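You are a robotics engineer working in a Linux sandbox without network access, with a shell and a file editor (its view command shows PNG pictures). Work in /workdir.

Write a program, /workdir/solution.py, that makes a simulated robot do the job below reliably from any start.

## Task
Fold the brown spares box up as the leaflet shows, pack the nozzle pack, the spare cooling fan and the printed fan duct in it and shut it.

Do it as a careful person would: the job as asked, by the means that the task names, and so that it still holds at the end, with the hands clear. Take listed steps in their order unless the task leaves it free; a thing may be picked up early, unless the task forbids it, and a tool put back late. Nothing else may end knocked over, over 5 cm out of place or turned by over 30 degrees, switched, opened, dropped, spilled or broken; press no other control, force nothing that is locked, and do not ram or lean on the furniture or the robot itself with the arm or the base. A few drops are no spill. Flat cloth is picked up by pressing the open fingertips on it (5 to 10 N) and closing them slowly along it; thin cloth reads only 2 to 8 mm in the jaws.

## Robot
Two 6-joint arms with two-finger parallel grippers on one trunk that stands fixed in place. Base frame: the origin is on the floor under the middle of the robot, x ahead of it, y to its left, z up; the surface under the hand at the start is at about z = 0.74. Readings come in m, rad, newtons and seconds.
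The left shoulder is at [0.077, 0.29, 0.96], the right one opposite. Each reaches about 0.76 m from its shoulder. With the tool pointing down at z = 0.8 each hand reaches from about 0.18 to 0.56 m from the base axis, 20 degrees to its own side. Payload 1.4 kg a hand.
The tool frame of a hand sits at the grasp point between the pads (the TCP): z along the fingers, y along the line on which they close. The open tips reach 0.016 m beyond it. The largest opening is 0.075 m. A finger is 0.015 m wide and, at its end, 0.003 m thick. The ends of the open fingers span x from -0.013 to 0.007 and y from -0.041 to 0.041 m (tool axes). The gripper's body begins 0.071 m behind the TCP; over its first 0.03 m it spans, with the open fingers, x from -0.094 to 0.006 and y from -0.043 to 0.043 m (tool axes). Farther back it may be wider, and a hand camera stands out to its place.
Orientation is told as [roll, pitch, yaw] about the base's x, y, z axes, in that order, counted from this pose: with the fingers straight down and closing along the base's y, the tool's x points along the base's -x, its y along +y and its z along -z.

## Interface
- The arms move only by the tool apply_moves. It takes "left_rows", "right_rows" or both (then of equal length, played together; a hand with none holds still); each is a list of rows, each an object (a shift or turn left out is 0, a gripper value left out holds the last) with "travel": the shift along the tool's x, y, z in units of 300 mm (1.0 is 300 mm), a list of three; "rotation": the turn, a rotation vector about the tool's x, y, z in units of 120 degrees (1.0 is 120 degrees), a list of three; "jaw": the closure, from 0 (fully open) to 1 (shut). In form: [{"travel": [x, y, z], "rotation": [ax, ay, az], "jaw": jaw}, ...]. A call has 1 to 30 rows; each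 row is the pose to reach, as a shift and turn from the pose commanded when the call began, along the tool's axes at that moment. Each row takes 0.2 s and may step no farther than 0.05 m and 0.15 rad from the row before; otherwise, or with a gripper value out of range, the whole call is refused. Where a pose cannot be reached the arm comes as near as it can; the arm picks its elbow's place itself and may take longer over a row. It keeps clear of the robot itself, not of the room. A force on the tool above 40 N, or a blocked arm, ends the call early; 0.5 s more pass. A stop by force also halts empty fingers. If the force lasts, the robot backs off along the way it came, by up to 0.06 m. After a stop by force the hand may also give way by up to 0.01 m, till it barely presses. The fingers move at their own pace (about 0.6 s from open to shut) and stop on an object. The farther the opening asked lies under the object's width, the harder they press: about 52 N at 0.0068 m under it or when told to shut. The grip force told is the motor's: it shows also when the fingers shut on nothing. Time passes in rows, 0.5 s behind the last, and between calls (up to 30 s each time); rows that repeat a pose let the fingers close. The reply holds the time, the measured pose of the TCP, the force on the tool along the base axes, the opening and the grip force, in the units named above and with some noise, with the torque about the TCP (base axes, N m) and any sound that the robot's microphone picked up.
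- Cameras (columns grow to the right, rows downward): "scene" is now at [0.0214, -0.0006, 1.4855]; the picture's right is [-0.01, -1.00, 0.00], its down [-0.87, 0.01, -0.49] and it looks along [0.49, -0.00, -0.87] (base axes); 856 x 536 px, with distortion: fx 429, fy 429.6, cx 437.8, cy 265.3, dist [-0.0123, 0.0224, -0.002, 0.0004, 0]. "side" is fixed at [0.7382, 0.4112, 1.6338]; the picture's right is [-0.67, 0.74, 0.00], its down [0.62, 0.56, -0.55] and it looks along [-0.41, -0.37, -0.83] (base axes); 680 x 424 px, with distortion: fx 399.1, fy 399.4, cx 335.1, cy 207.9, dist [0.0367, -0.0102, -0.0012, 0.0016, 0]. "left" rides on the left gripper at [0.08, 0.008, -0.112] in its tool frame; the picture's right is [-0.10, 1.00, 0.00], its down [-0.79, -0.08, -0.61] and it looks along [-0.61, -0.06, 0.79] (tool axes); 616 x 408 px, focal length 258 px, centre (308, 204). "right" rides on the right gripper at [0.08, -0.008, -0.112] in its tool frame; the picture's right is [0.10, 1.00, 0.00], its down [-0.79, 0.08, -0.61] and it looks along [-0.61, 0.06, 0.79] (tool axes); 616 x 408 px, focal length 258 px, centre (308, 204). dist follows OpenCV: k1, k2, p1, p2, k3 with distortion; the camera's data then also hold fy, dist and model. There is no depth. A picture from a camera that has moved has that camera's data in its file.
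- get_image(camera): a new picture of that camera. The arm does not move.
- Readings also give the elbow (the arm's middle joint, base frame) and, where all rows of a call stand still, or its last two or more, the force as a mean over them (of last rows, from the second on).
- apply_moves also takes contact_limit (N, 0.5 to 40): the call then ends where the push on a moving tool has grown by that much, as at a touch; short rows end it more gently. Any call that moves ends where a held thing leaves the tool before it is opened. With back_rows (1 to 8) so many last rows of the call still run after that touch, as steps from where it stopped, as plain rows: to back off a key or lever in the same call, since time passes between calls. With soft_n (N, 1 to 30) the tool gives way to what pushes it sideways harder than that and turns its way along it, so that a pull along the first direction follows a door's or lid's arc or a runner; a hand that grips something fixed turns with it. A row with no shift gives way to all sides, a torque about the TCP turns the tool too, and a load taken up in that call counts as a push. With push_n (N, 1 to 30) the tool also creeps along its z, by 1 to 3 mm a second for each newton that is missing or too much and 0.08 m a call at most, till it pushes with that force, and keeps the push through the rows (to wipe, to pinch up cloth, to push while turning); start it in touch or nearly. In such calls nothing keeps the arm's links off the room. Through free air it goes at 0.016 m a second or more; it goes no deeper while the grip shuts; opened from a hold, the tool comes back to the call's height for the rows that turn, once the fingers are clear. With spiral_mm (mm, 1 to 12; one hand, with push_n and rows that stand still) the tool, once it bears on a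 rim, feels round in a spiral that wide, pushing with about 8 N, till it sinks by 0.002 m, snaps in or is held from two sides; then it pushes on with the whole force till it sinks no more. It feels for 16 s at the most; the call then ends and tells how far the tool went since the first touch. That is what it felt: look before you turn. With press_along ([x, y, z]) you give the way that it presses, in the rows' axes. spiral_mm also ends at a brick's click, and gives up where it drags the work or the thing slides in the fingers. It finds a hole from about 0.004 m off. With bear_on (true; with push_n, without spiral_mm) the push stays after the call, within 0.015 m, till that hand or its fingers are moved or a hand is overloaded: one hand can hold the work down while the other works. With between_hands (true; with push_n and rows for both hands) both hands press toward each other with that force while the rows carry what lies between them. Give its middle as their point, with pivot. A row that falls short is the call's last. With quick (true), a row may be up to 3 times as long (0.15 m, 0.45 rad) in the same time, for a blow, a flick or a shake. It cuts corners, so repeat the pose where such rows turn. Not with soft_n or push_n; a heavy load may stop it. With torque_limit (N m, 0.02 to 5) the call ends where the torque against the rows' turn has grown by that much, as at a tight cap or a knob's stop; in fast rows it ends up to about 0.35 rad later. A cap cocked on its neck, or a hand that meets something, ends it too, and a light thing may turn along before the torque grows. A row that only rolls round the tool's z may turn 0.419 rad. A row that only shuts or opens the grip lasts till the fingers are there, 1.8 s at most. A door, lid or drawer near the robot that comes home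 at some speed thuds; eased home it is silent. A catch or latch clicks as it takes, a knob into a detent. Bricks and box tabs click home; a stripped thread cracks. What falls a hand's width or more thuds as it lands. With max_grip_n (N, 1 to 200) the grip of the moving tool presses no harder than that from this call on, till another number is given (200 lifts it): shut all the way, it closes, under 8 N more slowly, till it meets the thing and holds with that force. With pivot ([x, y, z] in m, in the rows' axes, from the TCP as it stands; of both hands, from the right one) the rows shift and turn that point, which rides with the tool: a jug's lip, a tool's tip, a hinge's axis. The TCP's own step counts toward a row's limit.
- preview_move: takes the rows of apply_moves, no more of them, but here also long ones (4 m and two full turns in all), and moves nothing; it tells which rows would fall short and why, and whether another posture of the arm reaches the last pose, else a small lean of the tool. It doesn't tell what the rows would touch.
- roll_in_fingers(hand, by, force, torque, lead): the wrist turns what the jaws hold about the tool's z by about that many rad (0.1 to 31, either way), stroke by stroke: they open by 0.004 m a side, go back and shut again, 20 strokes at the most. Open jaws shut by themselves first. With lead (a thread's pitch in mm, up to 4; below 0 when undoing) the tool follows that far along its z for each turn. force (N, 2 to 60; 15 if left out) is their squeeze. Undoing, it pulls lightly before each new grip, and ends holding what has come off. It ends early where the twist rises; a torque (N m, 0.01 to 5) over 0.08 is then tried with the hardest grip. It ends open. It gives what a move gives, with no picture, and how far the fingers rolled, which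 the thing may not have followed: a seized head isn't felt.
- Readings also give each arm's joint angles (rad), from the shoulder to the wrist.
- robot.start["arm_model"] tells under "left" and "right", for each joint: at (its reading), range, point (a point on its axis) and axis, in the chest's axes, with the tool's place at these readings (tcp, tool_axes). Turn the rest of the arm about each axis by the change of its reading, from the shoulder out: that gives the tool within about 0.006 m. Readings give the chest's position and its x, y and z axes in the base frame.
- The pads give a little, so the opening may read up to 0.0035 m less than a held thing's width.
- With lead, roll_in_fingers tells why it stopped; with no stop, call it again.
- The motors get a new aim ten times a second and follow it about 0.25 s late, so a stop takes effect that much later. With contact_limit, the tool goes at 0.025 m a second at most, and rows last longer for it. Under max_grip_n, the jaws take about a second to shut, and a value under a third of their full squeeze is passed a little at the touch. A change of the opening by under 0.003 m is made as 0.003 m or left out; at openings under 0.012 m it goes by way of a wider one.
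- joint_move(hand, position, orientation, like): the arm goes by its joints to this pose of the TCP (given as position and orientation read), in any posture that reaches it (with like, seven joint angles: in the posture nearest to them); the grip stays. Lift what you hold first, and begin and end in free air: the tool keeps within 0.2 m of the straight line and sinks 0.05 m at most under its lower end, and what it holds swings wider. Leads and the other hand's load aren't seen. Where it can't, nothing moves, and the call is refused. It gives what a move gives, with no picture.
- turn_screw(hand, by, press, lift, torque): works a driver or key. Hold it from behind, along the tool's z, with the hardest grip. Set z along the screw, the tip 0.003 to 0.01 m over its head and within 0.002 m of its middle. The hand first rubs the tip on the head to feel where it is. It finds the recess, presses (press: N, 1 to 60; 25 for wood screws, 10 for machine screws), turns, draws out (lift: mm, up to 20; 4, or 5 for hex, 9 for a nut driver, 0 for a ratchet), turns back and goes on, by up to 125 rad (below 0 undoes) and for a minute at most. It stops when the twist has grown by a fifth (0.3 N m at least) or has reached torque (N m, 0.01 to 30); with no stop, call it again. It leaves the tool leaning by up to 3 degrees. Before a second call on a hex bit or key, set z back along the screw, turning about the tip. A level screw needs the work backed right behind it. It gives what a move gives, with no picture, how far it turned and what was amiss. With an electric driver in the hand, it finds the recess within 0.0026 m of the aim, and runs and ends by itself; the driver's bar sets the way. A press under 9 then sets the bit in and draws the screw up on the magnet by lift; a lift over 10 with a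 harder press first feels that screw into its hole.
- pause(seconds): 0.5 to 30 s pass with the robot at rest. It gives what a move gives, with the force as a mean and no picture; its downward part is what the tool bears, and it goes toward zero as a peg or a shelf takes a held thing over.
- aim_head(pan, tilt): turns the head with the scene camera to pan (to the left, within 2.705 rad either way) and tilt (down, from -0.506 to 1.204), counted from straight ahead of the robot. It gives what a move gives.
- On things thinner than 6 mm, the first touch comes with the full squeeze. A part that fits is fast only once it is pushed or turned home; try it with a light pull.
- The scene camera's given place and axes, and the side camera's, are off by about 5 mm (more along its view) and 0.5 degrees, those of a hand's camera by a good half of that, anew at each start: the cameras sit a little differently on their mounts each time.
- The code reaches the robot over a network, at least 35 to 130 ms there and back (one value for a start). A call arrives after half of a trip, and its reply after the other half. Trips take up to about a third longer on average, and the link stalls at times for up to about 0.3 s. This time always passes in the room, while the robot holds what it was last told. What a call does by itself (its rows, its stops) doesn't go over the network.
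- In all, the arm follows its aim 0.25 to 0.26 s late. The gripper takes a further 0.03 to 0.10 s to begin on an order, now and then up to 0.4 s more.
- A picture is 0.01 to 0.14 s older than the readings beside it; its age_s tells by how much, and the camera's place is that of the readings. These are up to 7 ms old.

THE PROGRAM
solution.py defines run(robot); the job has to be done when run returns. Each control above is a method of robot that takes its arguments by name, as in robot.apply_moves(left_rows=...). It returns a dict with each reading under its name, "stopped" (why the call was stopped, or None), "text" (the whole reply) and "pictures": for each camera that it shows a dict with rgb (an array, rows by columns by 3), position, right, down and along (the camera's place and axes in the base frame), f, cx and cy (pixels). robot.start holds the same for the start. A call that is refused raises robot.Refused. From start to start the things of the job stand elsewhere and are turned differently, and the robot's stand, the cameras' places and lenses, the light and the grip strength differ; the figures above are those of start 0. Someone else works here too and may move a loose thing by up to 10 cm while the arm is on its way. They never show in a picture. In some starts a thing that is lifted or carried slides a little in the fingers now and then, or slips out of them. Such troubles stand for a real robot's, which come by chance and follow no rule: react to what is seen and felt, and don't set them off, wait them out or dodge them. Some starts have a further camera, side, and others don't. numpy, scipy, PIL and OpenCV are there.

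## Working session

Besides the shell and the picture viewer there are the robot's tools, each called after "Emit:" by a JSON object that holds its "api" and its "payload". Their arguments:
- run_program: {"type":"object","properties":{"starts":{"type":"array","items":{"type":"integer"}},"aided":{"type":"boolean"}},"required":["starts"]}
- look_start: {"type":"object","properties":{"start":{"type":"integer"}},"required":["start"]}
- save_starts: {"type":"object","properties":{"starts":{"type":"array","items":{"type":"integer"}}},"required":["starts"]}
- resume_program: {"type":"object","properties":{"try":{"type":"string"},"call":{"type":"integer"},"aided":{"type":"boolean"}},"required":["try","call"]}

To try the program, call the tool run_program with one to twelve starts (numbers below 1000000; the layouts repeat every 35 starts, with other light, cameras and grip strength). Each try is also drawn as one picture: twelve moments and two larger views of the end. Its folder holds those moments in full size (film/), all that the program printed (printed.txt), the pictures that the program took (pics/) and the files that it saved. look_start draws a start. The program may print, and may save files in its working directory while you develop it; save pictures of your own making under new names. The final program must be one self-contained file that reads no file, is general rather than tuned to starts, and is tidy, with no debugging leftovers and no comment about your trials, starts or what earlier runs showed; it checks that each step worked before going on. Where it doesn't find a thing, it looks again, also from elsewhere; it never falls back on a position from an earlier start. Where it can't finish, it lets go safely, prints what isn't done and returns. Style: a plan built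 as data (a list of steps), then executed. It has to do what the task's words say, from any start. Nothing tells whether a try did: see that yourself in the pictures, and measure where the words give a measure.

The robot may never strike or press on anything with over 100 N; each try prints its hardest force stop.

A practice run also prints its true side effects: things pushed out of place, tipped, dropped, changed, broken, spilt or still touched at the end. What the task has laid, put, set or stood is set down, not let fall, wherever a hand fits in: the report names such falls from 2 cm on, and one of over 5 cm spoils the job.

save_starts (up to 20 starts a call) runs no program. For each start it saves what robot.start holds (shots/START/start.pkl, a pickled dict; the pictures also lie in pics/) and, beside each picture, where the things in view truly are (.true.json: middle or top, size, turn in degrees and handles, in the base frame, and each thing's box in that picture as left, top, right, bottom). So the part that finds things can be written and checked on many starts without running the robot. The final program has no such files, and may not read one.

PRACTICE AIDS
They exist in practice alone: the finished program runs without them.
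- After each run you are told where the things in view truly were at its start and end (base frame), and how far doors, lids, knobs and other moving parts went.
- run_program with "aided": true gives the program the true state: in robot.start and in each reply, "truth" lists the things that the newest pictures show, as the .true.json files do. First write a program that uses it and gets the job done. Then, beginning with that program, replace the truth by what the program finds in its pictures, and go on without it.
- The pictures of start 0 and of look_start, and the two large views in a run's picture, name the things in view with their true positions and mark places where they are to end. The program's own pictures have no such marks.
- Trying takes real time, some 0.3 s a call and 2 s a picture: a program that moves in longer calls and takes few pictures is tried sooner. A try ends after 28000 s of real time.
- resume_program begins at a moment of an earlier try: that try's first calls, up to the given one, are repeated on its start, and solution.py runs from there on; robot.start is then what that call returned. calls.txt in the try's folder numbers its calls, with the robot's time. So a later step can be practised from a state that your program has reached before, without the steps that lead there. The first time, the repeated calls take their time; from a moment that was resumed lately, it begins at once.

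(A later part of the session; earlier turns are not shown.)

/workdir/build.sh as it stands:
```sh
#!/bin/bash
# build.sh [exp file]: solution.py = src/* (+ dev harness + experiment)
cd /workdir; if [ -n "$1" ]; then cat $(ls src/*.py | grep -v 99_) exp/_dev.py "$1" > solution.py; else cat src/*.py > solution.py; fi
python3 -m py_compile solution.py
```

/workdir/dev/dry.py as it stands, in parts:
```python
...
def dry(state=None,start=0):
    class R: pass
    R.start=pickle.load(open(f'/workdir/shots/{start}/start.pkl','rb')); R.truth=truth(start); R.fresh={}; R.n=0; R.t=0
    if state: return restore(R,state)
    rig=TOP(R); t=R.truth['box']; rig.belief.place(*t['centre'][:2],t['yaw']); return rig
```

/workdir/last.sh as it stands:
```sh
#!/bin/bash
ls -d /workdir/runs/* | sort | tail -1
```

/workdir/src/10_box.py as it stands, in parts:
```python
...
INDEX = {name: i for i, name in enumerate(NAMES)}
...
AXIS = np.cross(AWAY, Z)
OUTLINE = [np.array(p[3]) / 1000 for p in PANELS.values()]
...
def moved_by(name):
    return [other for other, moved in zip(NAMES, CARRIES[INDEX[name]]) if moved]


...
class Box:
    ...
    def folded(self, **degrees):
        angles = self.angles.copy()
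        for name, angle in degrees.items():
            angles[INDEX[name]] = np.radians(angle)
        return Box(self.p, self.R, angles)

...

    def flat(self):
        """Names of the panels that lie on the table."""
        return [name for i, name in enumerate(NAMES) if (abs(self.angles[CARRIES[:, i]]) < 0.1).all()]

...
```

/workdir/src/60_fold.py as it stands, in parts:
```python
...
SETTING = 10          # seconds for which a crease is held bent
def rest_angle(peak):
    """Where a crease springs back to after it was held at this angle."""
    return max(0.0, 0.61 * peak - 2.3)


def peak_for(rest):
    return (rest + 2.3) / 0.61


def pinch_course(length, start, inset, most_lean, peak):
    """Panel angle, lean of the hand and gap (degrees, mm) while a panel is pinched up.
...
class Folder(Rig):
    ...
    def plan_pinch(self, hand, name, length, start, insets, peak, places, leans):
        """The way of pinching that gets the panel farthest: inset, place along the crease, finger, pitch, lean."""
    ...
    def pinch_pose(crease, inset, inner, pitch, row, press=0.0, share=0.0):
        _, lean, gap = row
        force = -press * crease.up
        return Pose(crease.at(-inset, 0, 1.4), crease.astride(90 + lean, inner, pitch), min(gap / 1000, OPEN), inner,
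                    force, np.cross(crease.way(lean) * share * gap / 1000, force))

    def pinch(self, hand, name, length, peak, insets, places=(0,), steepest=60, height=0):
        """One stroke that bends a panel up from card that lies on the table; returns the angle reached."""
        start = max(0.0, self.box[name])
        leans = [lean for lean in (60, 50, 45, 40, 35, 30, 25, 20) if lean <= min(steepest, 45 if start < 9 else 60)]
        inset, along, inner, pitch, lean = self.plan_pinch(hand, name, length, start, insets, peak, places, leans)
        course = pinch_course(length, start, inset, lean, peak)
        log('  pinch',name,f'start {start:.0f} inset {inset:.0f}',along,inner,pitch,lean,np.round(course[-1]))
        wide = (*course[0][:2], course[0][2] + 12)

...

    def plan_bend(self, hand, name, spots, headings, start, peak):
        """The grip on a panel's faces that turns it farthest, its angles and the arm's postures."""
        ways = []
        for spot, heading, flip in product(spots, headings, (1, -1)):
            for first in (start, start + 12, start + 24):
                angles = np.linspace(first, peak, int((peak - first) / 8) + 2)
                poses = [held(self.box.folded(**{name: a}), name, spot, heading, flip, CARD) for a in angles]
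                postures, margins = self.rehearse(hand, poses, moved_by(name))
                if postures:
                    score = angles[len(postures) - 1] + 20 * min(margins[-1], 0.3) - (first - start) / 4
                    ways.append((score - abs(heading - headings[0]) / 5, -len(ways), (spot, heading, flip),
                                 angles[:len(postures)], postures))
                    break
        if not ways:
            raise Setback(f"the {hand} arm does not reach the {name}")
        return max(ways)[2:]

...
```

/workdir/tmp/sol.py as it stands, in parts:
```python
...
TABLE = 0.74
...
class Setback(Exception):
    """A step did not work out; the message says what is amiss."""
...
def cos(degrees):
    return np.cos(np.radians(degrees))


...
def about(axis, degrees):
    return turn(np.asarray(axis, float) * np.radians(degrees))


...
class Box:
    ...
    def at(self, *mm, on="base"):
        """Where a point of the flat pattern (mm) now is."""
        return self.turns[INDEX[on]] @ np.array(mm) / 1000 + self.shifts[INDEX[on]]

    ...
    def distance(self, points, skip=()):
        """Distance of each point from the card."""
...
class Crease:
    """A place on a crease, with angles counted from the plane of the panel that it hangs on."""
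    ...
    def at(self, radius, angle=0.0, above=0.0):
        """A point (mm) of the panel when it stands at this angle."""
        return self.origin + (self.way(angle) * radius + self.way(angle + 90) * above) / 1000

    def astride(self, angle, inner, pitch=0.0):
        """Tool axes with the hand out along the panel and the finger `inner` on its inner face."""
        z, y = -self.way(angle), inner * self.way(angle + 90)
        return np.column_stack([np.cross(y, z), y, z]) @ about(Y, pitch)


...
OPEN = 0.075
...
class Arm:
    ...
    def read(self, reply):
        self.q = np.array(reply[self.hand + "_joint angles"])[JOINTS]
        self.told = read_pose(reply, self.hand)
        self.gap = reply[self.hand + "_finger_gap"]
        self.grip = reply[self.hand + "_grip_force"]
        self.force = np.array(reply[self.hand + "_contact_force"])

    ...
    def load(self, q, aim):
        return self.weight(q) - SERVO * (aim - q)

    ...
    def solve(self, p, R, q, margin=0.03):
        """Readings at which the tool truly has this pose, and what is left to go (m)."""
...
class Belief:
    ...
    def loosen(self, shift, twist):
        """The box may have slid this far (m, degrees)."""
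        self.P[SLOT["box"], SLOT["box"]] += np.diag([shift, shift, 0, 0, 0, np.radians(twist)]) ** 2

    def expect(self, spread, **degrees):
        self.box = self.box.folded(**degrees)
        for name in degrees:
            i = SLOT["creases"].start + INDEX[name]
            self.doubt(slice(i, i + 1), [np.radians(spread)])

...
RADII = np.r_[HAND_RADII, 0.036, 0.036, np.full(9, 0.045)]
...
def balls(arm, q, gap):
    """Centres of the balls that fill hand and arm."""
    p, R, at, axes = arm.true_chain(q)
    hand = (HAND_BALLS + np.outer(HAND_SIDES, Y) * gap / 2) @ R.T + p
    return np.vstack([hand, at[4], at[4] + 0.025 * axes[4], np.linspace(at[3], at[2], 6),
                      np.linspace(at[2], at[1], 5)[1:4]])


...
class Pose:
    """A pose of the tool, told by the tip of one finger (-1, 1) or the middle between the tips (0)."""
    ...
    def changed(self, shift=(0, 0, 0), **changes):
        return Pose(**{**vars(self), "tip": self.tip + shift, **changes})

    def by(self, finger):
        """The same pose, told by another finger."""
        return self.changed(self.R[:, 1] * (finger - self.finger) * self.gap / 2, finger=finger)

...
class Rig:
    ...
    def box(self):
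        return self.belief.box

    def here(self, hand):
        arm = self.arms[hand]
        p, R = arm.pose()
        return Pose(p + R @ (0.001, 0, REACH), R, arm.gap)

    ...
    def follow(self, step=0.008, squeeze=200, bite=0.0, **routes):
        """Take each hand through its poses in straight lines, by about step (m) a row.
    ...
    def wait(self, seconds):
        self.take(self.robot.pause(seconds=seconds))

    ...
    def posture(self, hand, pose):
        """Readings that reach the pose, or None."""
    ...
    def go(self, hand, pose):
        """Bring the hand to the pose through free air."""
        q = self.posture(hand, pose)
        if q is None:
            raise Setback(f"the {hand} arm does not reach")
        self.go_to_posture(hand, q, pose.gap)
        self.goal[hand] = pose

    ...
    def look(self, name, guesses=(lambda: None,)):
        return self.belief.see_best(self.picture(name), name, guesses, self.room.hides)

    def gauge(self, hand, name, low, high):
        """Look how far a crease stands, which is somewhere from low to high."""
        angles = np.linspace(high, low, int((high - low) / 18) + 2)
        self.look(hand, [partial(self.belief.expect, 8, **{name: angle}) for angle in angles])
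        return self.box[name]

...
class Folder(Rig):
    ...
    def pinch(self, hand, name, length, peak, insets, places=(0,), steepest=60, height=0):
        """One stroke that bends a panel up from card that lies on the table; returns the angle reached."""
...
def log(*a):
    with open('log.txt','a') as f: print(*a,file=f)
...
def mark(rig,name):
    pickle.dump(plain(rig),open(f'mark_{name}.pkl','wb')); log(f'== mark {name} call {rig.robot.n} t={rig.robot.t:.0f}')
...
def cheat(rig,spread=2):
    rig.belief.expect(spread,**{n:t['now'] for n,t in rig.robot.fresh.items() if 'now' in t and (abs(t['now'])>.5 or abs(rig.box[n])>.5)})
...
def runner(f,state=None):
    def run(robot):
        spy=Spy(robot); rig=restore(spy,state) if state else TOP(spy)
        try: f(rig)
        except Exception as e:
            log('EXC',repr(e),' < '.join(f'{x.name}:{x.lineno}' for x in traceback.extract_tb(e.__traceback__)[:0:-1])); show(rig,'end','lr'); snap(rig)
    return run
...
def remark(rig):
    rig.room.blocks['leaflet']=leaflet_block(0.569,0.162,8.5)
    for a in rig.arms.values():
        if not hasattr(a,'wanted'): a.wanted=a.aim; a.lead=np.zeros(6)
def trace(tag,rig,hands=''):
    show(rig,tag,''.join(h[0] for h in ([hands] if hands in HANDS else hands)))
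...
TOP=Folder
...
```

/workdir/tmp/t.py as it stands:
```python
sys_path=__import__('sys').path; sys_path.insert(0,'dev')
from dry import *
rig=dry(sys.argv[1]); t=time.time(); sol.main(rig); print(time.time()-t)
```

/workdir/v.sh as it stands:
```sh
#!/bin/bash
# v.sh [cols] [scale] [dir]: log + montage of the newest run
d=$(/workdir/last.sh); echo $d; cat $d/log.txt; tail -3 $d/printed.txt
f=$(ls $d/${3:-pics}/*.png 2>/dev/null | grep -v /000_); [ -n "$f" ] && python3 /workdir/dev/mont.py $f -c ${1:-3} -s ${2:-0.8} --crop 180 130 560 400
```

```bash
cd /workdir
cat > exp/e5.py <<'E'
def tuck2(self, hand, tail):
    edge = self.box.R.T @ (self.box.at(0, -150, -1.4, on="inner") - self.box.p) * 1000
    course = [(edge[1], edge[2] + 30, 66, 0, 0), (edge[1], edge[2], 66, 0, 0), (edge[1] + 7, 54, 66, 0.5, 2),
              (-68, 53, 66, 1.5, 3), (-56, 52, 66, 2, 3), (-44, 50, 66, 2, 3), (-38, 43, 56, 1, 3), (-39, 34, 40, 0, 3),
              (-44, 26, 30, 0, 3)]+tail
    def poses(inner, pitch, lean):
        R = Crease(self.box, "front").astride(90 + lean, inner, pitch)
        return [Pose(self.box.at(0, y, z), R, gap / 1000, inner, self.box.R @ (0, inward, -down))
                for y, z, gap, inward, down in course]
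    way=(1,0,0)
    self.go(hand, poses(*way)[0]); self.look(hand)
    for pose in poses(*way)[1:]:
        self.follow(0.004, bite=0.003 * (pose.gap < 0.03), **{hand: pose}); trace('tuck',self,hand)
    self.wait(10); trace('held',self,hand)
    free = self.here(hand).changed(gap=max(0.035, self.arms[hand].gap + 0.015))
    self.follow(**{hand: [free, free, free.changed(0.07 * Z)]}); trace('off',self,hand); cheat(self); self.look(hand)
def main(rig):
    tuck2(rig,'left',[(-52,26,20,0,0),(-58,26,13,0,0),(-61,26,10,0,0),(-61,20,10,0,10),(-61,12,10,0,20),(-61,12,7,0,22),(-61,12,10,0,0)]); mark(rig,'t2')
run=runner(main,'035:tuck')
E
./build.sh exp/e5.py
```

```text
(no output)
```

Emit:
{"api": "resume_program", "payload": {"try": "035_start0", "call": 202, "aided": true}}

```text
start 0: the program ran to its end; ended at 625 s after 20 calls; force stops 0; side effects: none; picture: runs/036_start0/film.png
truly, at the start (base frame, m): brown spares box middle [0.389, 0.134, 0.741], turned -5.0 degrees; nozzle pack middle [0.34, -0.228, 0.758], turned 111.0 degrees; brown spares box inside top [0.389, 0.136, 0.743], turned -5.0 degrees; spare cooling fan middle [0.499, -0.167, 0.759], turned 111.0 degrees; printed fan duct middle [0.42, -0.198, 0.759], turned 111.0 degrees; spares order board middle [0.424, -0.196, 0.744], turned 111.0 degrees; brown spares box left side middle [0.278, 0.144, 0.741], turned to -0.0 degrees (shut 90.0, open 0.0); brown spares box left front ear middle [0.27, 0.049, 0.741], turned to -0.0 degrees (shut 90.0, open 0.0); brown spares box left back ear middle [0.286, 0.237, 0.741], turned to 0.0 degrees (shut 90.0, open 0.0); brown spares box front wall middle [0.381, 0.041, 0.741], turned to -0.0 degrees (shut 90.0, open 0.0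); brown spares box back wall middle [0.397, 0.228, 0.741], turned to -0.0 degrees (shut 90.0, open 0.0); brown spares box inner wall middle [0.376, -0.014, 0.741], turned to 0.0 degrees (shut 90.0, open 0.0); brown spares box wall top middle [0.379, 0.013, 0.741], turned to -0.0 degrees (shut 90.0, open 0.0); brown spares box left lid wing middle [0.305, 0.327, 0.741], turned to 0.0 degrees (shut 90.0, open 0.0); brown spares box right side middle [0.5, 0.125, 0.741], turned to -0.0 degrees (shut 90.0, open 0.0); brown spares box lid middle [0.404, 0.316, 0.741], turned to -0.0 degrees (shut 90.0, open 0.0)
truly, at the end (base frame, m): brown spares box middle [0.384, 0.165, 0.742], turned -7.0 degrees; nozzle pack middle [0.34, -0.228, 0.758], turned 111.0 degrees; brown spares box inside top [0.384, 0.167, 0.743], turned -7.0 degrees; spare cooling fan middle [0.499, -0.167, 0.759], turned 111.0 degrees; printed fan duct middle [0.42, -0.198, 0.759], turned 111.0 degrees; brown spares box inner wall middle [0.375, 0.091, 0.798], turned to 87.9 degrees (shut 90.0, open 0.0); brown spares box wall top middle [0.372, 0.069, 0.786], turned to 12.6 degrees (shut 90.0, open 0.0); brown spares box front wall middle [0.374, 0.083, 0.762], turned to 58.0 degrees (shut 90.0, open 0.0); brown spares box left front ear middle [0.316, 0.106, 0.769], turned to 87.4 degrees (shut 90.0, open 0.0); brown spares box right front ear middle [0.434, 0.091, 0.768], turned to 88.3 degrees (shut 90.0, open 0.0); brown spares box left side middle [0.296, 0.176, 0.766], turned to 83.8 degrees (shut 90.0, open 0.0); brown spares box right side middle [0.472, 0.154, 0.766], turned to 86.0 degrees (shut 90.0, open 0.0); brown spares box left back ear middle [0.331, 0.238, 0.769], turned to 90.7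 degrees (shut 90.0, open 0.0); brown spares box right back ear middle [0.453, 0.222, 0.768], turned to 90.5 degrees (shut 90.0, open 0.0); brown spares box back wall middle [0.396, 0.258, 0.742], turned to -0.0 degrees (shut 90.0, open 0.0); brown spares box lid middle [0.407, 0.346, 0.741], turned to 0.0 degrees (shut 90.0, open 0.0)
truly, parts that move: brown spares box left side turns from 90 (shut) to 0 (open) degrees: -0 at the start, -0 to 92.2 on the way, 83.8 at the end; brown spares box left front ear turns from 90 (shut) to 0 (open) degrees: -0 at the start, -0 to 138.1 on the way, 87.4 at the end; brown spares box left back ear turns from 90 (shut) to 0 (open) degrees: 0 at the start, 0 to 91.4 on the way, 90.7 at the end; brown spares box front wall turns from 90 (shut) to 0 (open) degrees: -0 at the start, -0 to 100.2 on the way, 58 at the end; brown spares box back wall turns from 90 (shut) to 0 (open) degrees: -0 at the start, -1.1 to 1.2 on the way, -0 at the end; brown spares box inner wall turns from 90 (shut) to 0 (open) degrees: 0 at the start, 0 to 129.8 on the way, 87.9 at the end; brown spares box wall top turns from 90 (shut) to 0 (open) degrees: -0 at the start, -4.5 to 56.8 on the way, 12.6 at the end; brown spares box left lid wing turns from 90 (shut) to 0 (open) degrees: 0 at the start, 0 to 0 on the way, 0 at the end
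```

```bash
cd /workdir && ./v.sh 2 1
```

```text
/workdir/runs/036_start0
    look 204 left 169/202 0.1,0.0,1.2 
205 tuck l:-1,-70,54 e -1,-0,0 dR -0,0,-0 F -3,2,-0 g66/0 | box -0,1,1 y-0 t0 top=29 inner=87 front=59 fearL=88 fearR=88 sideL=86 sideR=86 bearL=91 bearR=90
206 tuck l:-0,-65,53 e -0,-2,-1 dR -0,-0,-0 F 2,-2,3 g66/0 | box -0,1,-0 y-0 t0 front=64 fearL=94 fearR=93
207 tuck l:-1,-64,53 e -1,4,0 dR 1,0,-0 F -4,2,4 g66/0 | box -0,1,-0 y-0 t0 
208 tuck l:-1,-51,51 e -1,5,-1 dR 1,0,-0 F 0,-2,2 g66/0 | box -0,1,-0 y-0 t0 front=78 fearL=110 sideL=91
209 tuck l:-3,-37,46 e -3,7,-4 dR 1,1,-0 F 3,-1,1 g66/0 | box -0,2,-0 y-0 t0 fearR=89
210 tuck l:-2,-38,45 e -2,-0,2 dR 1,0,0 F 2,-2,4 g56/0 | box -0,-0,-0 y-0 t0 inner=88
211 tuck l:-3,-43,45 e -3,-4,11 dR -0,1,-0 F 1,-1,12 g42/9 | box 0,-4,-0 y-0 t0 inner=96 top=22 front=80
212 tuck l:-3,-45,45 e -3,-1,19 dR -0,0,-0 F 1,-2,15 g37/34 | box 0,-4,-0 y-0 t0 inner=109 top=8 front=82 sideL=92
213 tuck l:-3,-47,49 e -3,5,23 dR 2,-0,-0 F -1,-2,9 g29/52 | box -0,-1,2 y-0 t1 top=2 inner=115 front=84
214 tuck l:-3,-47,47 e -3,11,21 dR 2,-0,-0 F -6,0,9 g28/52 | box -0,-1,1 y-0 t1 
215 tuck l:-2,-47,47 e -2,14,21 dR 3,-0,-0 F -6,0,10 g27/52 | box -0,-1,-0 y-0 t0 front=86
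216 tuck l:-3,-48,47 e -3,13,27 dR 3,-0,-0 F 2,-2,24 g26/45 | box -0,-1,-0 y-0 t0 top=-1 inner=117
217 tuck l:-8,-47,42 e -8,14,30 dR 3,1,-1 F -1,1,36 g24/52 | box -0,-1,-0 y-0 t0 top=-3 inner=119 front=88
218 tuck l:-8,-46,42 e -8,15,30 dR 3,1,-1 F -2,-1,38 g24/52 | box -0,-1,-0 y-0 t0 
219 tuck l:-3,-48,47 e -3,13,35 dR 3,-0,-0 F -3,2,13 g22/52 | box -0,-1,-0 y-0 t0 top=-4 inner=121 front=91 fearL=108 fearR=93
220 held l:-3,-55,46 e -3,6,34 dR 2,-0,-0 F -3,1,13 g16/49 | box -0,-1,-0 y-0 t0 inner=130 fearL=100
221 off l:-3,-62,115 e 0,1,-1 dR 0,-0,0 F 4,-2,-1 g35/0 | box -0,9,1 y-0 t0 inner=88 top=13 front=58 fearL=87 fearR=88 sideL=84
    look 222 left 211/221 -0.6,-5.8,0.6 
== mark t2 call 222 t=625
```

```bash
cd /workdir && cat > exp/e5.py <<'E'
def main(rig):
    remark(rig)
    rig.room.blocks['board']=(np.array([.424,-.196,TABLE+.012]),about(Z,21),np.array([.145,.06,.018]))
    _f=rig.follow
    def f(step=0.008,squeeze=200,bite=0.0,**r):
        v=r['left']
        if squeeze==10 and len(v)>4:
            for p in v: _f(step,squeeze,bite,left=p); trace('  .',rig,'left')
        else: _f(step,squeeze,bite,**r)
    rig.follow=f
    rig.pinch('left','top',53.5,100,[4],places=(0,-15,15)); cheat(rig); rig.look('left'); mark(rig,'a')
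run=runner(main,'021:cal')
E
./build.sh exp/e5.py
```

```text
(no output)
```

Emit:
{"api": "resume_program", "payload": {"try": "021_start0", "call": 25, "aided": true}}

```text
start 0: the program ran to its end; ended at 86 s after 16 calls; force stops 0; side effects: none; picture: runs/037_start0/film.png
truly, at the start (base frame, m): brown spares box middle [0.389, 0.134, 0.741], turned -5.0 degrees; nozzle pack middle [0.34, -0.228, 0.758], turned 111.0 degrees; brown spares box inside top [0.389, 0.136, 0.743], turned -5.0 degrees; spare cooling fan middle [0.499, -0.167, 0.759], turned 111.0 degrees; printed fan duct middle [0.42, -0.198, 0.759], turned 111.0 degrees; spares order board middle [0.424, -0.196, 0.744], turned 111.0 degrees; brown spares box left side middle [0.278, 0.144, 0.741], turned to -0.0 degrees (shut 90.0, open 0.0); brown spares box left front ear middle [0.27, 0.049, 0.741], turned to -0.0 degrees (shut 90.0, open 0.0); brown spares box left back ear middle [0.286, 0.237, 0.741], turned to 0.0 degrees (shut 90.0, open 0.0); brown spares box front wall middle [0.381, 0.041, 0.741], turned to -0.0 degrees (shut 90.0, open 0.0); brown spares box back wall middle [0.397, 0.228, 0.741], turned to -0.0 degrees (shut 90.0, open 0.0); brown spares box inner wall middle [0.376, -0.014, 0.741], turned to 0.0 degrees (shut 90.0, open 0.0); brown spares box wall top middle [0.379, 0.013, 0.741], turned to -0.0 degrees (shut 90.0, open 0.0); brown spares box left lid wing middle [0.305, 0.327, 0.741], turned to 0.0 degrees (shut 90.0, open 0.0); brown spares box right side middle [0.5, 0.125, 0.741], turned to -0.0 degrees (shut 90.0, open 0.0); brown spares box lid middle [0.404, 0.316, 0.741], turned to -0.0 degrees (shut 90.0, open 0.0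)
truly, at the end (base frame, m): brown spares box middle [0.389, 0.132, 0.742], turned -5.0 degrees; nozzle pack middle [0.34, -0.228, 0.758], turned 111.0 degrees; brown spares box inside top [0.389, 0.134, 0.743], turned -5.0 degrees; spare cooling fan middle [0.499, -0.167, 0.759], turned 111.0 degrees; printed fan duct middle [0.42, -0.198, 0.759], turned 111.0 degrees; brown spares box inner wall middle [0.376, -0.015, 0.751], turned to 3.9 degrees (shut 90.0, open 0.0); brown spares box wall top middle [0.379, 0.011, 0.742], turned to 15.4 degrees (shut 90.0, open 0.0); brown spares box front wall middle [0.381, 0.039, 0.742], turned to -0.0 degrees (shut 90.0, open 0.0); brown spares box left front ear middle [0.27, 0.047, 0.742], turned to 0.0 degrees (shut 90.0, open 0.0); brown spares box right front ear middle [0.491, 0.028, 0.742], turned to 0.0 degrees (shut 90.0, open 0.0); brown spares box left side middle [0.278, 0.141, 0.742], turned to 0.0 degrees (shut 90.0, open 0.0); brown spares box right side middle [0.5, 0.122, 0.742], turned to 0.0 degrees (shut 90.0, open 0.0); spares order board middle [0.424, -0.196, 0.744], turned 111.0 degrees; brown spares box back wall middle [0.397, 0.225, 0.742], turned to -0.0 degrees (shut 90.0, open 0.0); brown spares box left back ear middle [0.286, 0.234, 0.742], turned to 0.0 degrees (shut 90.0, open 0.0); brown spares box right back ear middle [0.507, 0.215, 0.742], turned to 0.0 degrees (shut 90.0, open 0.0)
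truly, parts that move: brown spares box left side turns from 90 (shut) to 0 (open) degrees: -0 at the start, -0 to -0 on the way, 0 at the end; brown spares box left front ear turns from 90 (shut) to 0 (open) degrees: -0 at the start, -0 to -0 on the way, 0 at the end; brown spares box left back ear turns from 90 (shut) to 0 (open) degrees: 0 at the start, 0 to 0 on the way, 0 at the end; brown spares box front wall turns from 90 (shut) to 0 (open) degrees: -0 at the start, -0.1 to -0 on the way, -0 at the end; brown spares box back wall turns from 90 (shut) to 0 (open) degrees: -0 at the start, -0 to -0 on the way, -0 at the end; brown spares box inner wall turns from 90 (shut) to 0 (open) degrees: 0 at the start, 0 to 16.7 on the way, 3.9 at the end; brown spares box wall top turns from 90 (shut) to 0 (open) degrees: -0 at the start, -0 to 34.1 on the way, 15.4 at the end; brown spares box left lid wing turns from 90 (shut) to 0 (open) degrees: 0 at the start, 0 to 0 on the way, 0 at the end
```

```bash
cd /workdir && ./v.sh 2 1
```

```text
/workdir/runs/037_start0
  pinch top start 0 inset 4 0 1 0 45 [50. 44. 55.]
    look 27 left 90/94 0.7,1.8,-0.5 
 29 bite l:-2,-117,3 e -2,-3,2 dR -0,-0,-0 F 4,-3,21 g58/20 | box 0,-1,1 y-0 t0 
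 30   . l:-1,-116,3 e -1,-2,2 dR -0,-0,0 F 1,-2,22 g58/11 | box 0,-1,1 y-0 t0 inner=2 top=2
 31   . l:-1,-117,3 e -1,-3,2 dR -0,-0,-0 F 2,-4,22 g58/9 | box 0,-1,1 y-0 t0 inner=5 top=6
 32   . l:-1,-118,4 e -1,-4,2 dR -0,-0,-0 F 0,-2,22 g58/7 | box 0,-1,1 y-0 t0 inner=8 top=9
 33   . l:-1,-118,4 e -1,-4,2 dR -0,-0,-0 F -1,-1,21 g57/10 | box 0,-1,1 y-0 t0 inner=12 top=12
 34   . l:-1,-118,4 e -1,-4,3 dR -0,-0,-0 F 1,-2,23 g57/7 | box 0,-1,1 y-0 t0 inner=15 top=16
 35   . l:-1,-119,4 e -1,-5,3 dR -0,-0,-0 F -1,-1,21 g56/7 | box 0,-1,1 y-0 t0 top=22
 36   . l:-2,-119,4 e -2,-5,3 dR -0,-0,-0 F 1,-3,21 g55/6 | box 0,-1,1 y-0 t0 top=27
 37   . l:-2,-122,5 e -2,-8,4 dR -0,-0,-0 F -0,-3,21 g53/6 | box 0,-1,1 y-0 t0 top=31
 38   . l:-2,-121,5 e -2,-7,3 dR -0,0,-1 F -1,-3,22 g52/6 | box 0,-1,1 y-0 t0 inner=17 top=34
 38 bent l:-2,-121,5 e -2,-7,3 dR -0,0,-1 F -1,-3,22 g52/6 | box 0,-1,1 y-0 t0 
 40 off l:-2,-116,70 e -2,-2,-0 dR -0,0,-0 F -0,-0,-0 g65/0 | box 0,-1,1 y-0 t0 inner=4 top=15
    look 41 left 84/85 -1.5,3.7,0.2 
== mark a call 41 t=85
```

```bash
cd /workdir
cut -c1-200 runs/031_start0/log.txt | head -30; echo; cut -c1-200 runs/032_start0/log.txt | head -40
```

```text
  pinch roll start 0 inset 3 -25 1 0 35 [38. 33. 52.]
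    look 176 left 124/185 1.1,3.3,0.6 sideL=80/84 fearL=88/90 fearR=90/88 bearL=94/91
178 bite l:-27,-120,3 e -2,-2,2 dR 0,0,1 F -2,1,21 g54/8 | box 0,-1,1 y-0 t0 fearL=90 fearR=88 sideL=84 sideR=86 bearL=91 bearR=86
    >> 179 stopped in row 9 (left hand): the held thing left the tool; the commanded pose is now the measured one
180 bent l:-26,-125,3 e -1,-7,2 dR 0,-0,-1 F -3,-2,27 g47/0 | box 2,-1,1 y-0 t0 inner=6 fearL=90 fearR=90 sideL=84 sideR=87 bearL=91 bearR=86
182 off l:-24,-114,59 e 1,5,-7 dR 1,-1,-0 F 4,-2,-1 g64/0 | box 2,0,1 y-0 t0 inner=6 fearL=90 fearR=88 sideL=84 sideR=86 bearL=91 bearR=86
    look 183 left 115/162 -2.5,-3.7,0.0 sideL=80/84 fearL=88/90 fearR=90/88 bearL=94/91 top=4/-0 inner=3/6
  pinch roll start 7 inset 3 -25 1 0 30 [37. 29. 52.]
    look 185 left 127/184 -1.1,0.3,1.1 sideL=80/84 fearR=90/88 bearL=94/91
187 bite l:-25,-112,3 e -0,6,1 dR 2,-1,-0 F 0,-4,24 g59/9 | box -0,-0,1 y-1 t0 inner=6 fearL=90 fearR=88 sideL=84 sideR=86 bearL=91 bearR=86
188 bent l:-25,-121,4 e 0,-2,2 dR 1,-0,-0 F -2,-2,23 g51/7 | box -0,-0,1 y-1 t0 inner=27 top=12 fearL=90 fearR=86 sideL=84 sideR=86 bearL=91 bearR=86
190 off l:-25,-115,59 e -0,3,-7 dR 1,-1,-0 F 4,-2,-1 g64/0 | box -0,-0,1 y-1 t0 inner=11 fearL=90 fearR=88 sideL=84 sideR=86 bearL=91 bearR=86
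    look 191 left 118/163 3.0,1.7,-0.2 sideL=80/84 fearR=90/88 bearL=94/91 top=5/0 inner=6/11
  pinch roll start 12 inset 21 -13 1 -15 60 [92. 59. 52.]
    look 193 left 123/155 -3.5,-2.9,0.3 sideL=80/84 fearR=90/88 bearL=94/91 top=4/0 inner=7/11
195 bite l:-10,-98,2 e 3,2,0 dR 0,-1,-0 F -1,-3,25 g74/11 | box 2,1,1 y-1 t0 inner=2 fearL=90 fearR=88 sideL=84 sideR=86 bearL=91 bearR=86
196 bent l:-10,-96,6 e 3,5,4 dR -1,0,0 F -0,-0,26 g46/0 | box 2,1,1 y0 t0 fearL=90 inner=16 fearR=88 sideL=84 sideR=86 bearL=91 bearR=86
198 off l:-11,-97,60 e 2,3,-6 dR 1,-1,-0 F 1,-1,-2 g65/0 | box 2,1,1 y0 t0 inner=16 fearL=90 fearR=88 sideL=84 sideR=86 bearL=91 bearR=86
    look 199 left 95/130 1.2,2.0,0.7 sideL=80/84 fearR=90/88 bearL=94/91 top=7/0 inner=11/16
  pinch roll start 18 inset 22 -13 1 -15 60 [158.  60.   9.]
    look 201 left 118/148 -1.7,0.1,-0.1 sideL=80/84 fearR=90/88 bearL=94/91 top=3/0 inner=14/16
203 bite l:-10,-99,2 e 3,0,0 dR -0,-0,-0 F 1,-0,25 g66/6 | box 0,0,1 y0 t0 top=-2 inner=1 fearL=90 fearR=88 sideL=84 sideR=86 bearL=91 bearR=86
204 bent l:-7,-97,7 e 6,2,6 dR 0,-1,-0 F -2,1,27 g2/0 | box 1,-1,1 y0 t0 fearL=90 inner=10 fearR=88 sideL=84 sideR=86 bearL=91 bearR=86
206 off l:-11,-93,60 e 2,6,-7 dR 1,-1,-0 F 0,0,-2 g36/0 | box 1,-1,1 y0 t0 fearL=90 inner=10 fearR=88 sideL=84 sideR=86 bearL=91 bearR=86
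    look 207 left 124/242 4.2,0.0,-0.7 sideL=80/84 fearR=90/88 bearL=94/91 top=32/0 inner=35/10
  pinch roll start 67 inset 38 -25 1 0 25 [153.  25.  22.]
    look 209 left 147/325 -3.2,1.5,0.3 sideL=80/84 fearR=90/88 bearL=94/91 top=30/0 inner=37/10
211 bite l:-22,-76,2 e 3,7,-1 dR 2,-1,-0 F 0,-2,25 g60/0 | box 1,-0,1 y0 t0 inner=10 fearL=91 fearR=88 sideL=84 sideR=86 bearL=91 bearR=86
212 bent l:-21,-79,3 e 4,4,-0 dR 1,-1,-0 F 1,-0,25 g16/0 | box 2,-2,1 y0 t0 fearL=95 inner=11 fearR=88 sideL=84 sideR=86 bearL=91 bearR=86
214 off l:-24,-77,60 e 1,6,-8 dR 2,-1,-0 F 2,-1,-1 g52/0 | box 2,-2,1 y0 t0 fearL=91 inner=11 fearR=88 sideL=83 sideR=86 bearL=91 bearR=86

  pinch roll start 0 inset 3 -25 1 0 30 [34. 29. 49.]
    look 176 left 118/182 1.6,3.4,0.6 sideL=80/84
178 bite l:-28,-124,2 e -3,-2,1 dR -0,-0,0 F -1,-1,22 g51/10 | box 0,-2,1 y-0 t0 fearL=90 fearR=88 sideL=84 sideR=86 bearL=91 bearR=86
179 bent l:-28,-127,4 e -3,-6,3 dR -0,0,0 F 0,-2,22 g49/10 | box 0,-2,1 y-0 t0 inner=27 top=6
181 off l:-27,-125,62 e -2,-4,-1 dR -1,0,0 F -0,1,-1 g61/0 | box 0,-2,1 y-0 t0 inner=12 top=-0
    look 182 left 109/169 -0.6,2.1,0.4 top=5/-0 inner=6/12
  pinch roll start 12 inset 17 0 1 -15 60 [90. 60. 49.]
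    look 184 left 102/130 -0.0,-2.5,1.0 top=3/-0
186 bite l:-0,-112,3 e -0,-4,2 dR 0,-0,-0 F -3,1,23 g62/13 | box -0,1,1 y-0 t0 
    >> 187 stops so far: 1, the hardest at 41 N stopped in row 13 (left hand): the force on the tool passed its limit at 41 N (the readings are from after the stop); the commanded pose is now the meas
EXC Setback('a move ended early: stopped in row 13 (left hand): the force on the tool passed its limit at 41 N (the readings are from after the stop); the commanded pose is now the measured one') play
187 end l:-2,-130,24 e 0,0,0 dR 0,0,0 F 2,-0,5 g43/0 | r:40,-617,238 e 3,1,-1 dR 0,-0,1 F 1,0,1 g75/0 | box 7,12,1 y-2 t0 inner=22 fearR=90 sideR=90
```

```bash
cd /workdir && python3 - <<'E'
import cv2,numpy as np,glob
fs=sorted(glob.glob('runs/036_start0/film/*.png')); print([ (f,cv2.imread(f).shape) for f in fs[:2]])
ims=[cv2.imread(f) for f in (fs[2],fs[7])]
cv2.imwrite('tmp/a.png',np.hstack(ims))
import sys; sys.path.insert(0,'dev')
import json
for s in range(35):
    T={}
    for f in glob.glob(f'shots/{s}/pics/*.true.json'):
        d=json.load(open(f))
        for t in (d if isinstance(d,list) else d['things']): T[t['name']]=t
    b=T['brown spares box']; o=T.get('spares order board')
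    print(s,b['centre'][:2],b['yaw'],'| board',o and (o['centre'][:2],o['yaw']))
E
```

```text
[('runs/036_start0/film/00_495s.png', (400, 640, 3)), ('runs/036_start0/film/01_523s.png', (400, 640, 3))]
0 [0.389, 0.134] -5.0 | board ([0.424, -0.196], 111.0)
1 [0.401, 0.177] 36.0 | board ([0.544, -0.199], 83.0)
2 [0.508, 0.158] 13.0 | board None
3 [0.449, 0.172] 13.0 | board ([0.487, -0.19], 97.0)
4 [0.504, 0.226] 3.0 | board None
5 [0.444, 0.228] 25.0 | board None
6 [0.509, 0.134] 7.0 | board None
7 [0.405, 0.113] -5.0 | board None
8 [0.391, 0.208] 19.0 | board None
9 [0.515, 0.249] 9.0 | board ([0.506, -0.08], 121.0)
10 [0.447, 0.241] 3.0 | board ([0.379, -0.148], 1.0)
11 [0.388, 0.117] 13.0 | board None
12 [0.452, 0.287] 16.0 | board None
13 [0.393, 0.241] -25.0 | board None
14 [0.494, 0.179] -2.0 | board None
15 [0.494, 0.175] -11.0 | board None
16 [0.437, 0.344] 22.0 | board None
17 [0.494, 0.134] 25.0 | board ([0.466, -0.249], 25.0)
18 [0.442, 0.288] 171.0 | board ([0.425, -0.099], -94.0)
19 [0.53, 0.062] 38.0 | board ([0.518, -0.252], -73.0)
20 [0.383, 0.153] 21.0 | board None
21 [0.391, 0.098] -22.0 | board ([0.553, -0.26], 69.0)
22 [0.457, 0.184] 11.0 | board None
23 [0.432, 0.263] -28.0 | board ([0.493, -0.097], -45.0)
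24 [0.508, 0.24] -16.0 | board ([0.521, -0.157], 14.0)
25 [0.459, 0.149] 28.0 | board None
26 [0.466, 0.157] 19.0 | board ([0.469, -0.2], -63.0)
27 [0.46, 0.197] 7.0 | board None
28 [0.435, 0.151] 26.0 | board None
29 [0.464, 0.156] -14.0 | board None
30 [0.406, 0.064] -8.0 | board ([0.473, -0.294], -38.0)
31 [0.395, 0.177] 17.0 | board None
32 [0.419, 0.044] -4.0 | board ([0.437, -0.3], -169.0)
33 [0.479, 0.245] 24.0 | board None
34 [0.385, 0.283] -163.0 | board None
```

View /workdir/tmp/a.png

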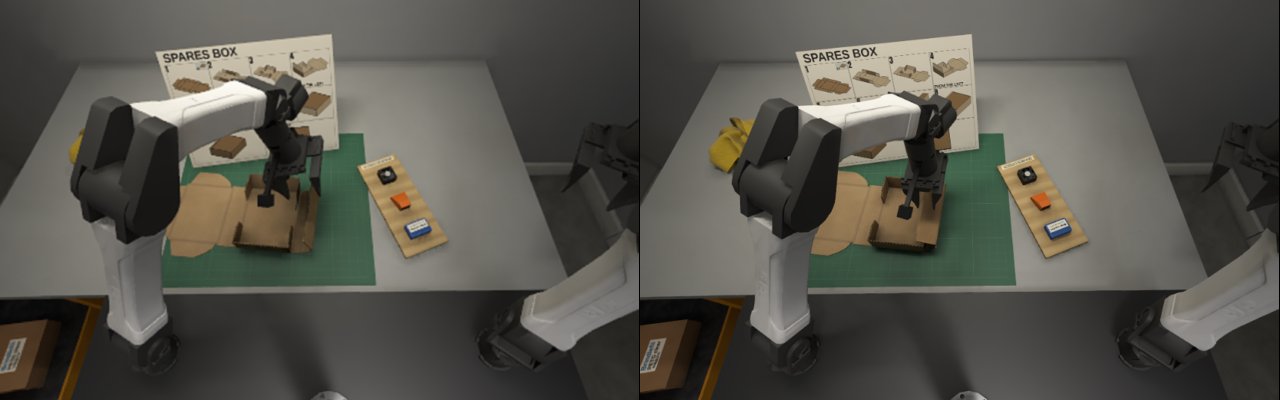

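```bash
cd /workdir
python3 - <<'E'
import re
s=open('src/60_fold.py').read()
a=s.index('    def pinch(self'); b=s.index('    def plan_bend')
s=s[:a]+'''    def pinch(self, hand, name, length, peak, insets, places=(0,), steepest=60):
        """One stroke that bends a panel up from card that lies on the table; returns the angle reached."""
        start = max(0.0, self.box[name])
        leans = [lean for lean in (60, 50, 45, 40, 35, 30, 25, 20) if lean <= min(steepest, 45 if start < 9 else 60)]
        inset, along, inner, pitch, lean = self.plan_pinch(hand, name, length, start, insets, peak, places, leans)
        course = pinch_course(length, start, inset, lean, peak)
        log('  pinch',name,f'start {start:.0f} inset {inset:.0f}',along,inner,pitch,lean,np.round(course[-1]))

        def pose(row, *load):
            return self.pinch_pose(crease, inset, inner, pitch, row, *load)

        def extent(box):
            corners = np.vstack([box.corners(n) for n in moved_by(name) if abs(AXIS[INDEX[n]] @ AXIS[INDEX[name]]) > 0.5])
            return ((corners - crease.origin) @ np.column_stack([crease.out, crease.up])).max(0) * 1000

        crease = Crease(self.box, name, along)
        width, height = extent(self.box)
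        wide = (*course[0][:2], max(course[0][2], inset + width) + 12)
        aside = crease.out * max(0, wide[2] - 75) / 1000
        over = crease.up * (height + 22) / 1000 + aside
        self.go(hand, pose(wide).changed(over))
        self.look(hand)
        crease = Crease(self.box, name, along)
        flat = 0.2 * (start < 9)
        self.follow(0.005, **{hand: [pose(wide).changed(over), pose(wide).changed(0.005 * crease.up + aside),
                                     pose(wide).changed(0.003 * crease.up), pose(wide).changed(-0.001 * crease.up),
                                     pose(wide, 22, 1.5 * flat)]})
        self.follow(0.002, 10, 0.006, **{hand: [pose(course[0], 22, flat)] * 3})
        trace('bite',self,hand)
        rest, lean = rest_angle(course[-1][0]), course[-1][1]
        width, height = extent(self.box.folded(**{name: rest}))
        loose = (rest, 0.4 * lean, min(74, inset + max(width, 0) + 14))
        away = pose(loose).changed(crease.up * (max(height, length) + 15) / 1000)
        try:
            self.follow(0.006, 10, 0.005, **{hand: [pose(row, 22) for row in course[2:-1:3] + course[-1:]]})
            trace('bent',self,hand)
            self.wait(SETTING)
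            self.follow(**{hand: [pose((0, lean, course[-1][2] + 6), 15), pose(loose, 12), pose(loose), away]})
        except Slipped:
            self.follow(**{hand: [self.goal[hand].by(inner).changed(0.004 * crease.up, gap=OPEN), away.changed(0.01 * Z, gap=OPEN)]})
        trace('off',self,hand)
        self.belief.loosen(0.006, 2)
        return course[-1][0]

    def raise_panel(self, hand, name, length, rest, inside=(3, 45), beyond=10, **options):
        for _ in range(6):
            start = max(0.0, self.box[name])
            inset = inside[0] if start < 9 else np.clip(63 - length * cos(start), *inside)
            insets = [inset] + [inset - less for less in (8, 16) if inset - less > inside[0]]
            peak = self.pinch(hand, name, length, peak_for(rest) + beyond, insets, **options)
            if self.gauge(hand, name, start, max(start, rest_angle(peak - 0.8 * beyond))) > rest - 6:
                return
        raise Setback(f"the {name} does not stay up")

'''+s[b:]
open('src/60_fold.py','w').write(s)
s=open('src/10_box.py').read()
s=s.replace('''    def flat(self):''','''    def corners(self, name):
        return OUTLINE[INDEX[name]] @ self.turns[INDEX[name], :, :2].T + self.shifts[INDEX[name]]

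    def flat(self):''')
open('src/10_box.py','w').write(s)
E
cat > exp/e5.py <<'E'
def main(rig):
    remark(rig)
    rig.room.blocks['board']=(np.array([.424,-.196,TABLE+.012]),about(Z,21),np.array([.145,.06,.018]))
    rig.belief.expect(1,sideL=84,sideR=86,fearL=90,fearR=88,bearL=91,bearR=86)
    rig.raise_panel('left','top',53.5,76,(12,36),15,places=(-20,-15,-10,-25,-5)); mark(rig,'top')
    rig.raise_panel('left','front',50.3,52,(5,26),5,places=(-20,-25,-15,-30),steepest=50); mark(rig,'front')
run=runner(main,'030:ears')
E
./build.sh exp/e5.py; python3 tmp/t.py 030:ears
```

```text
  pinch top start 0 inset 12 -5 1 -15 45 [56. 44. 60.]
  pinch top start 25 inset 14 -5 1 -15 60 [99. 60. 49.]
  pinch top start 50 inset 29 -20 1 0 60 [142.  30.  19.]
  pinch front start 0 inset 5 -15 1 0 45 [50. 43. 53.]
  pinch front start 26 inset 18 -15 1 0 50 [96. 50. 46.]
5.61601448059082
```

```bash
cd /workdir && cat > tmp/t1.py <<'E'
import sys; sys.path.insert(0,'dev')
from dry import *
rig=dry('030:ears'); remark(rig); rig.belief.expect(1,sideL=84,sideR=86,fearL=90,fearR=88,bearL=91,bearR=86)
arm=rig.arms['left']
for start,inset,lean in ((0,12,45),(0,16,45),(23,16,60),(23,20,55),(50,29,45)):
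    print(start,inset,lean)
    for pitch in (10,0,-10,-20,-30):
        o=[]
        for along in range(-30,16,5):
            c=Crease(rig.box,'top',along); course=pinch_course(53.5,start,inset,lean,135); m=1; q=None
            for row in course[::3]+course[-1:]:
                p=rig.pinch_pose(c,inset,1,pitch,row); q=rig.posture('left',p) if q is None else arm.solve(p.p,p.R,q)[0]
                if q is None: m=-.099; break
                m=min(m,(rig.box.distance(balls(arm,q,p.gap),moved_by('top')+rig.box.flat())-RADII).min())
            o.append(f'{m*1e3:4.0f}')
        print(f'  {pitch:4d}',*o)
E
python3 tmp/t1.py
```

```text
0 12 45
    10  -12  -12  -12  -12  -12  -12  -12  -12  -12  -12
     0   -5   -3   -6   -9   -9   -9   -9   -9   -9   -9
   -10   -9   -9   -5    0   -2   -4   -7   -8   -9   -9
   -20  -10  -10   -9   -9   -4    0    1   -5   -7   -7
   -30  -12  -12  -12  -12  -12  -11   -7   -2    2   -3
0 16 45
    10  -10  -12  -12  -12  -12  -12  -12  -12  -12  -12
     0   -6   -1   -5   -9   -9   -9   -9   -9   -9   -9
   -10   -9   -9   -4    1    0   -4   -7   -7   -7   -7
   -20   -9   -9   -9   -9   -4    1    1   -4   -5   -7
   -30  -12  -12  -12  -11  -10   -9   -6   -1    3   -2
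23 16 60
    10  -11  -12  -12  -12  -16  -16  -12  -12  -13  -17
     0   -6   -2   -6   -8   -9   -9   -9  -14  -17  -13
   -10   -9   -9   -4    1    0   -4   -7   -7   -7   -8
   -20  -10   -9   -9   -9   -4    1    1   -3   -6   -7
   -30  -12  -12  -12  -12  -10   -8   -6   -1    3   -2
23 20 55
    10   -9  -10  -12  -12  -16  -17  -12  -12  -13  -17
     0   -6   -2   -4   -6   -8   -9   -9  -14  -17  -13
   -10   -9   -8   -4    1    2   -4   -7   -7   -7   -7
   -20   -9   -9   -9   -8   -3    2    3   -2   -5   -5
   -30  -11  -12  -10   -9   -9   -8   -4    1    3   -2
50 29 45
    10   -5   -8   -9  -10  -10  -10  -10   -9   -9  -12
     0   -5   -1    0   -2   -7   -7   -7   -7   -7   -7
   -10   -7   -7   -3    2    4   -0   -3   -5   -7   -7
   -20   -8   -8   -7   -5   -1    4    5    0   -4   -5
   -30   -9   -9   -9   -9   -9   -7   -1    4    4   -1
```

```bash
cd /workdir && cat > tmp/t1.py <<'E'
import sys; sys.path.insert(0,'dev')
from dry import *
rig=dry('030:ears'); remark(rig)
arm=rig.arms['left']
for L,R in ((90,45),(45,90),(45,45)):
  rig.belief.expect(1,sideL=86,sideR=86,fearL=L,fearR=R,bearL=91,bearR=86); print('ears',L,R)
  for start,inset,lean in ((0,4,45),(23,16,60),(50,29,45)):
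    print(start,inset,lean)
    for pitch in (0,-15,-30):
        o=[]
        for along in range(-45,31,5):
            c=Crease(rig.box,'top',along); course=pinch_course(53.5,start,inset,lean,135); m=1; q=None
            for row in course[::5]+course[-1:]:
                p=rig.pinch_pose(c,inset,1,pitch,row); q=rig.posture('left',p) if q is None else arm.solve(p.p,p.R,q)[0]
                if q is None: m=-.099; break
                m=min(m,(rig.box.distance(balls(arm,q,p.gap),moved_by('top')+rig.box.flat())-RADII).min())
            o.append(f'{m*1e3:3.0f}')
        print(f'  {pitch:4d}',*o)
E
python3 tmp/t1.py
```

```text
ears 90 45
0 4 45
     0 -10  -8  -8  -6  -1   4   9   9   5   2  -2  -6  -7  -7 -12 -10
   -15 -12 -10 -10 -10  -9  -9  -7  -3   2   8  13   9   4  -0  -4  -5
   -30 -12 -12 -12 -12 -12 -12 -12 -12 -12  -9  -5  -2   3   8   7   2
23 16 60
     0  -9  -9  -9  -7  -2   2   6   1  -4  -9 -14 -17 -13  -8 -12 -16
   -15  -9  -9  -9  -9  -9  -9  -5  -0   5   9   7   5   4   3  -2  -6
   -30 -17 -12 -10 -10 -10 -10 -10 -10  -9  -6  -1   3   6   1  -3  -7
50 29 45
     0  -7  -7  -7  -6  -2   3   8  13  15  11   8   4   0  -3  -5  -7
   -15  -9  -9  -8  -7  -7  -7  -3   2   7  12  17  16  12   8   4   0
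   -30  -9  -9  -9  -9  -9  -9  -9  -7  -5  -2   3   8  11   7   3   0
ears 45 90
0 4 45
     0  -4  -2  -0  -5  -8  -8 -10 -11 -11 -11 -11 -11 -11 -11 -12 -11
   -15  -7  -7  -3   1   5  10   5  -0  -5  -7  -7  -9  -9  -9  -9  -9
   -30 -10  -9  -8  -7  -5  -1   3   7  12  10   5   0  -5  -6  -7  -7
23 16 60
     0  -1   3   6   2  -2  -5  -9  -9  -9  -9 -14 -17 -13  -9 -12 -16
   -15  -5  -1   2   6   9  13  10   6   1  -4  -6  -6  -7  -7  -7  -8
   -30 -17 -12  -8  -4  -0   3   7  11  15  12   7   2  -2  -5  -5  -7
50 29 45
     0  -3  -1   4   8   4  -0  -2  -7  -7  -7  -8  -8  -8  -8  -8  -8
   -15  -5  -3   0   5   9  14  14   9   5   0  -4  -5  -5  -5  -6  -6
   -30  -6  -7  -5  -2   1   5  10  14  19  14   9   4  -1  -5  -5  -5
ears 45 45
0 4 45
     0  -4  -2   3   8  13  17  13   9   5   2  -2  -6  -7  -7 -12 -10
   -15  -7  -7  -3   1   5  10  15  20  23  18  14   9   4  -0  -4  -5
   -30 -10  -9  -8  -7  -5  -1   3   7  12  17  22  21  17  12   7   2
23 16 60
     0  -1   3   6  10  14  11   6   1  -4  -9 -14 -17 -13  -8 -12 -16
   -15  -5  -1   2   6   9  13  18  16  12   9   7   5   4   3  -2  -6
   -30 -17 -12  -8  -4  -0   3   7  11  15  16  13  11   6   1  -3  -7
50 29 45
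     0  -3  -1   4   9  14  18  22  18  15  11   8   4   0  -3  -5  -7
   -15  -5  -3   0   5   9  14  19  24  29  25  21  16  12   8   4   0
   -30  -6  -7  -5  -2   1   5  10  14  19  23  19  15  11   7   3   0
```

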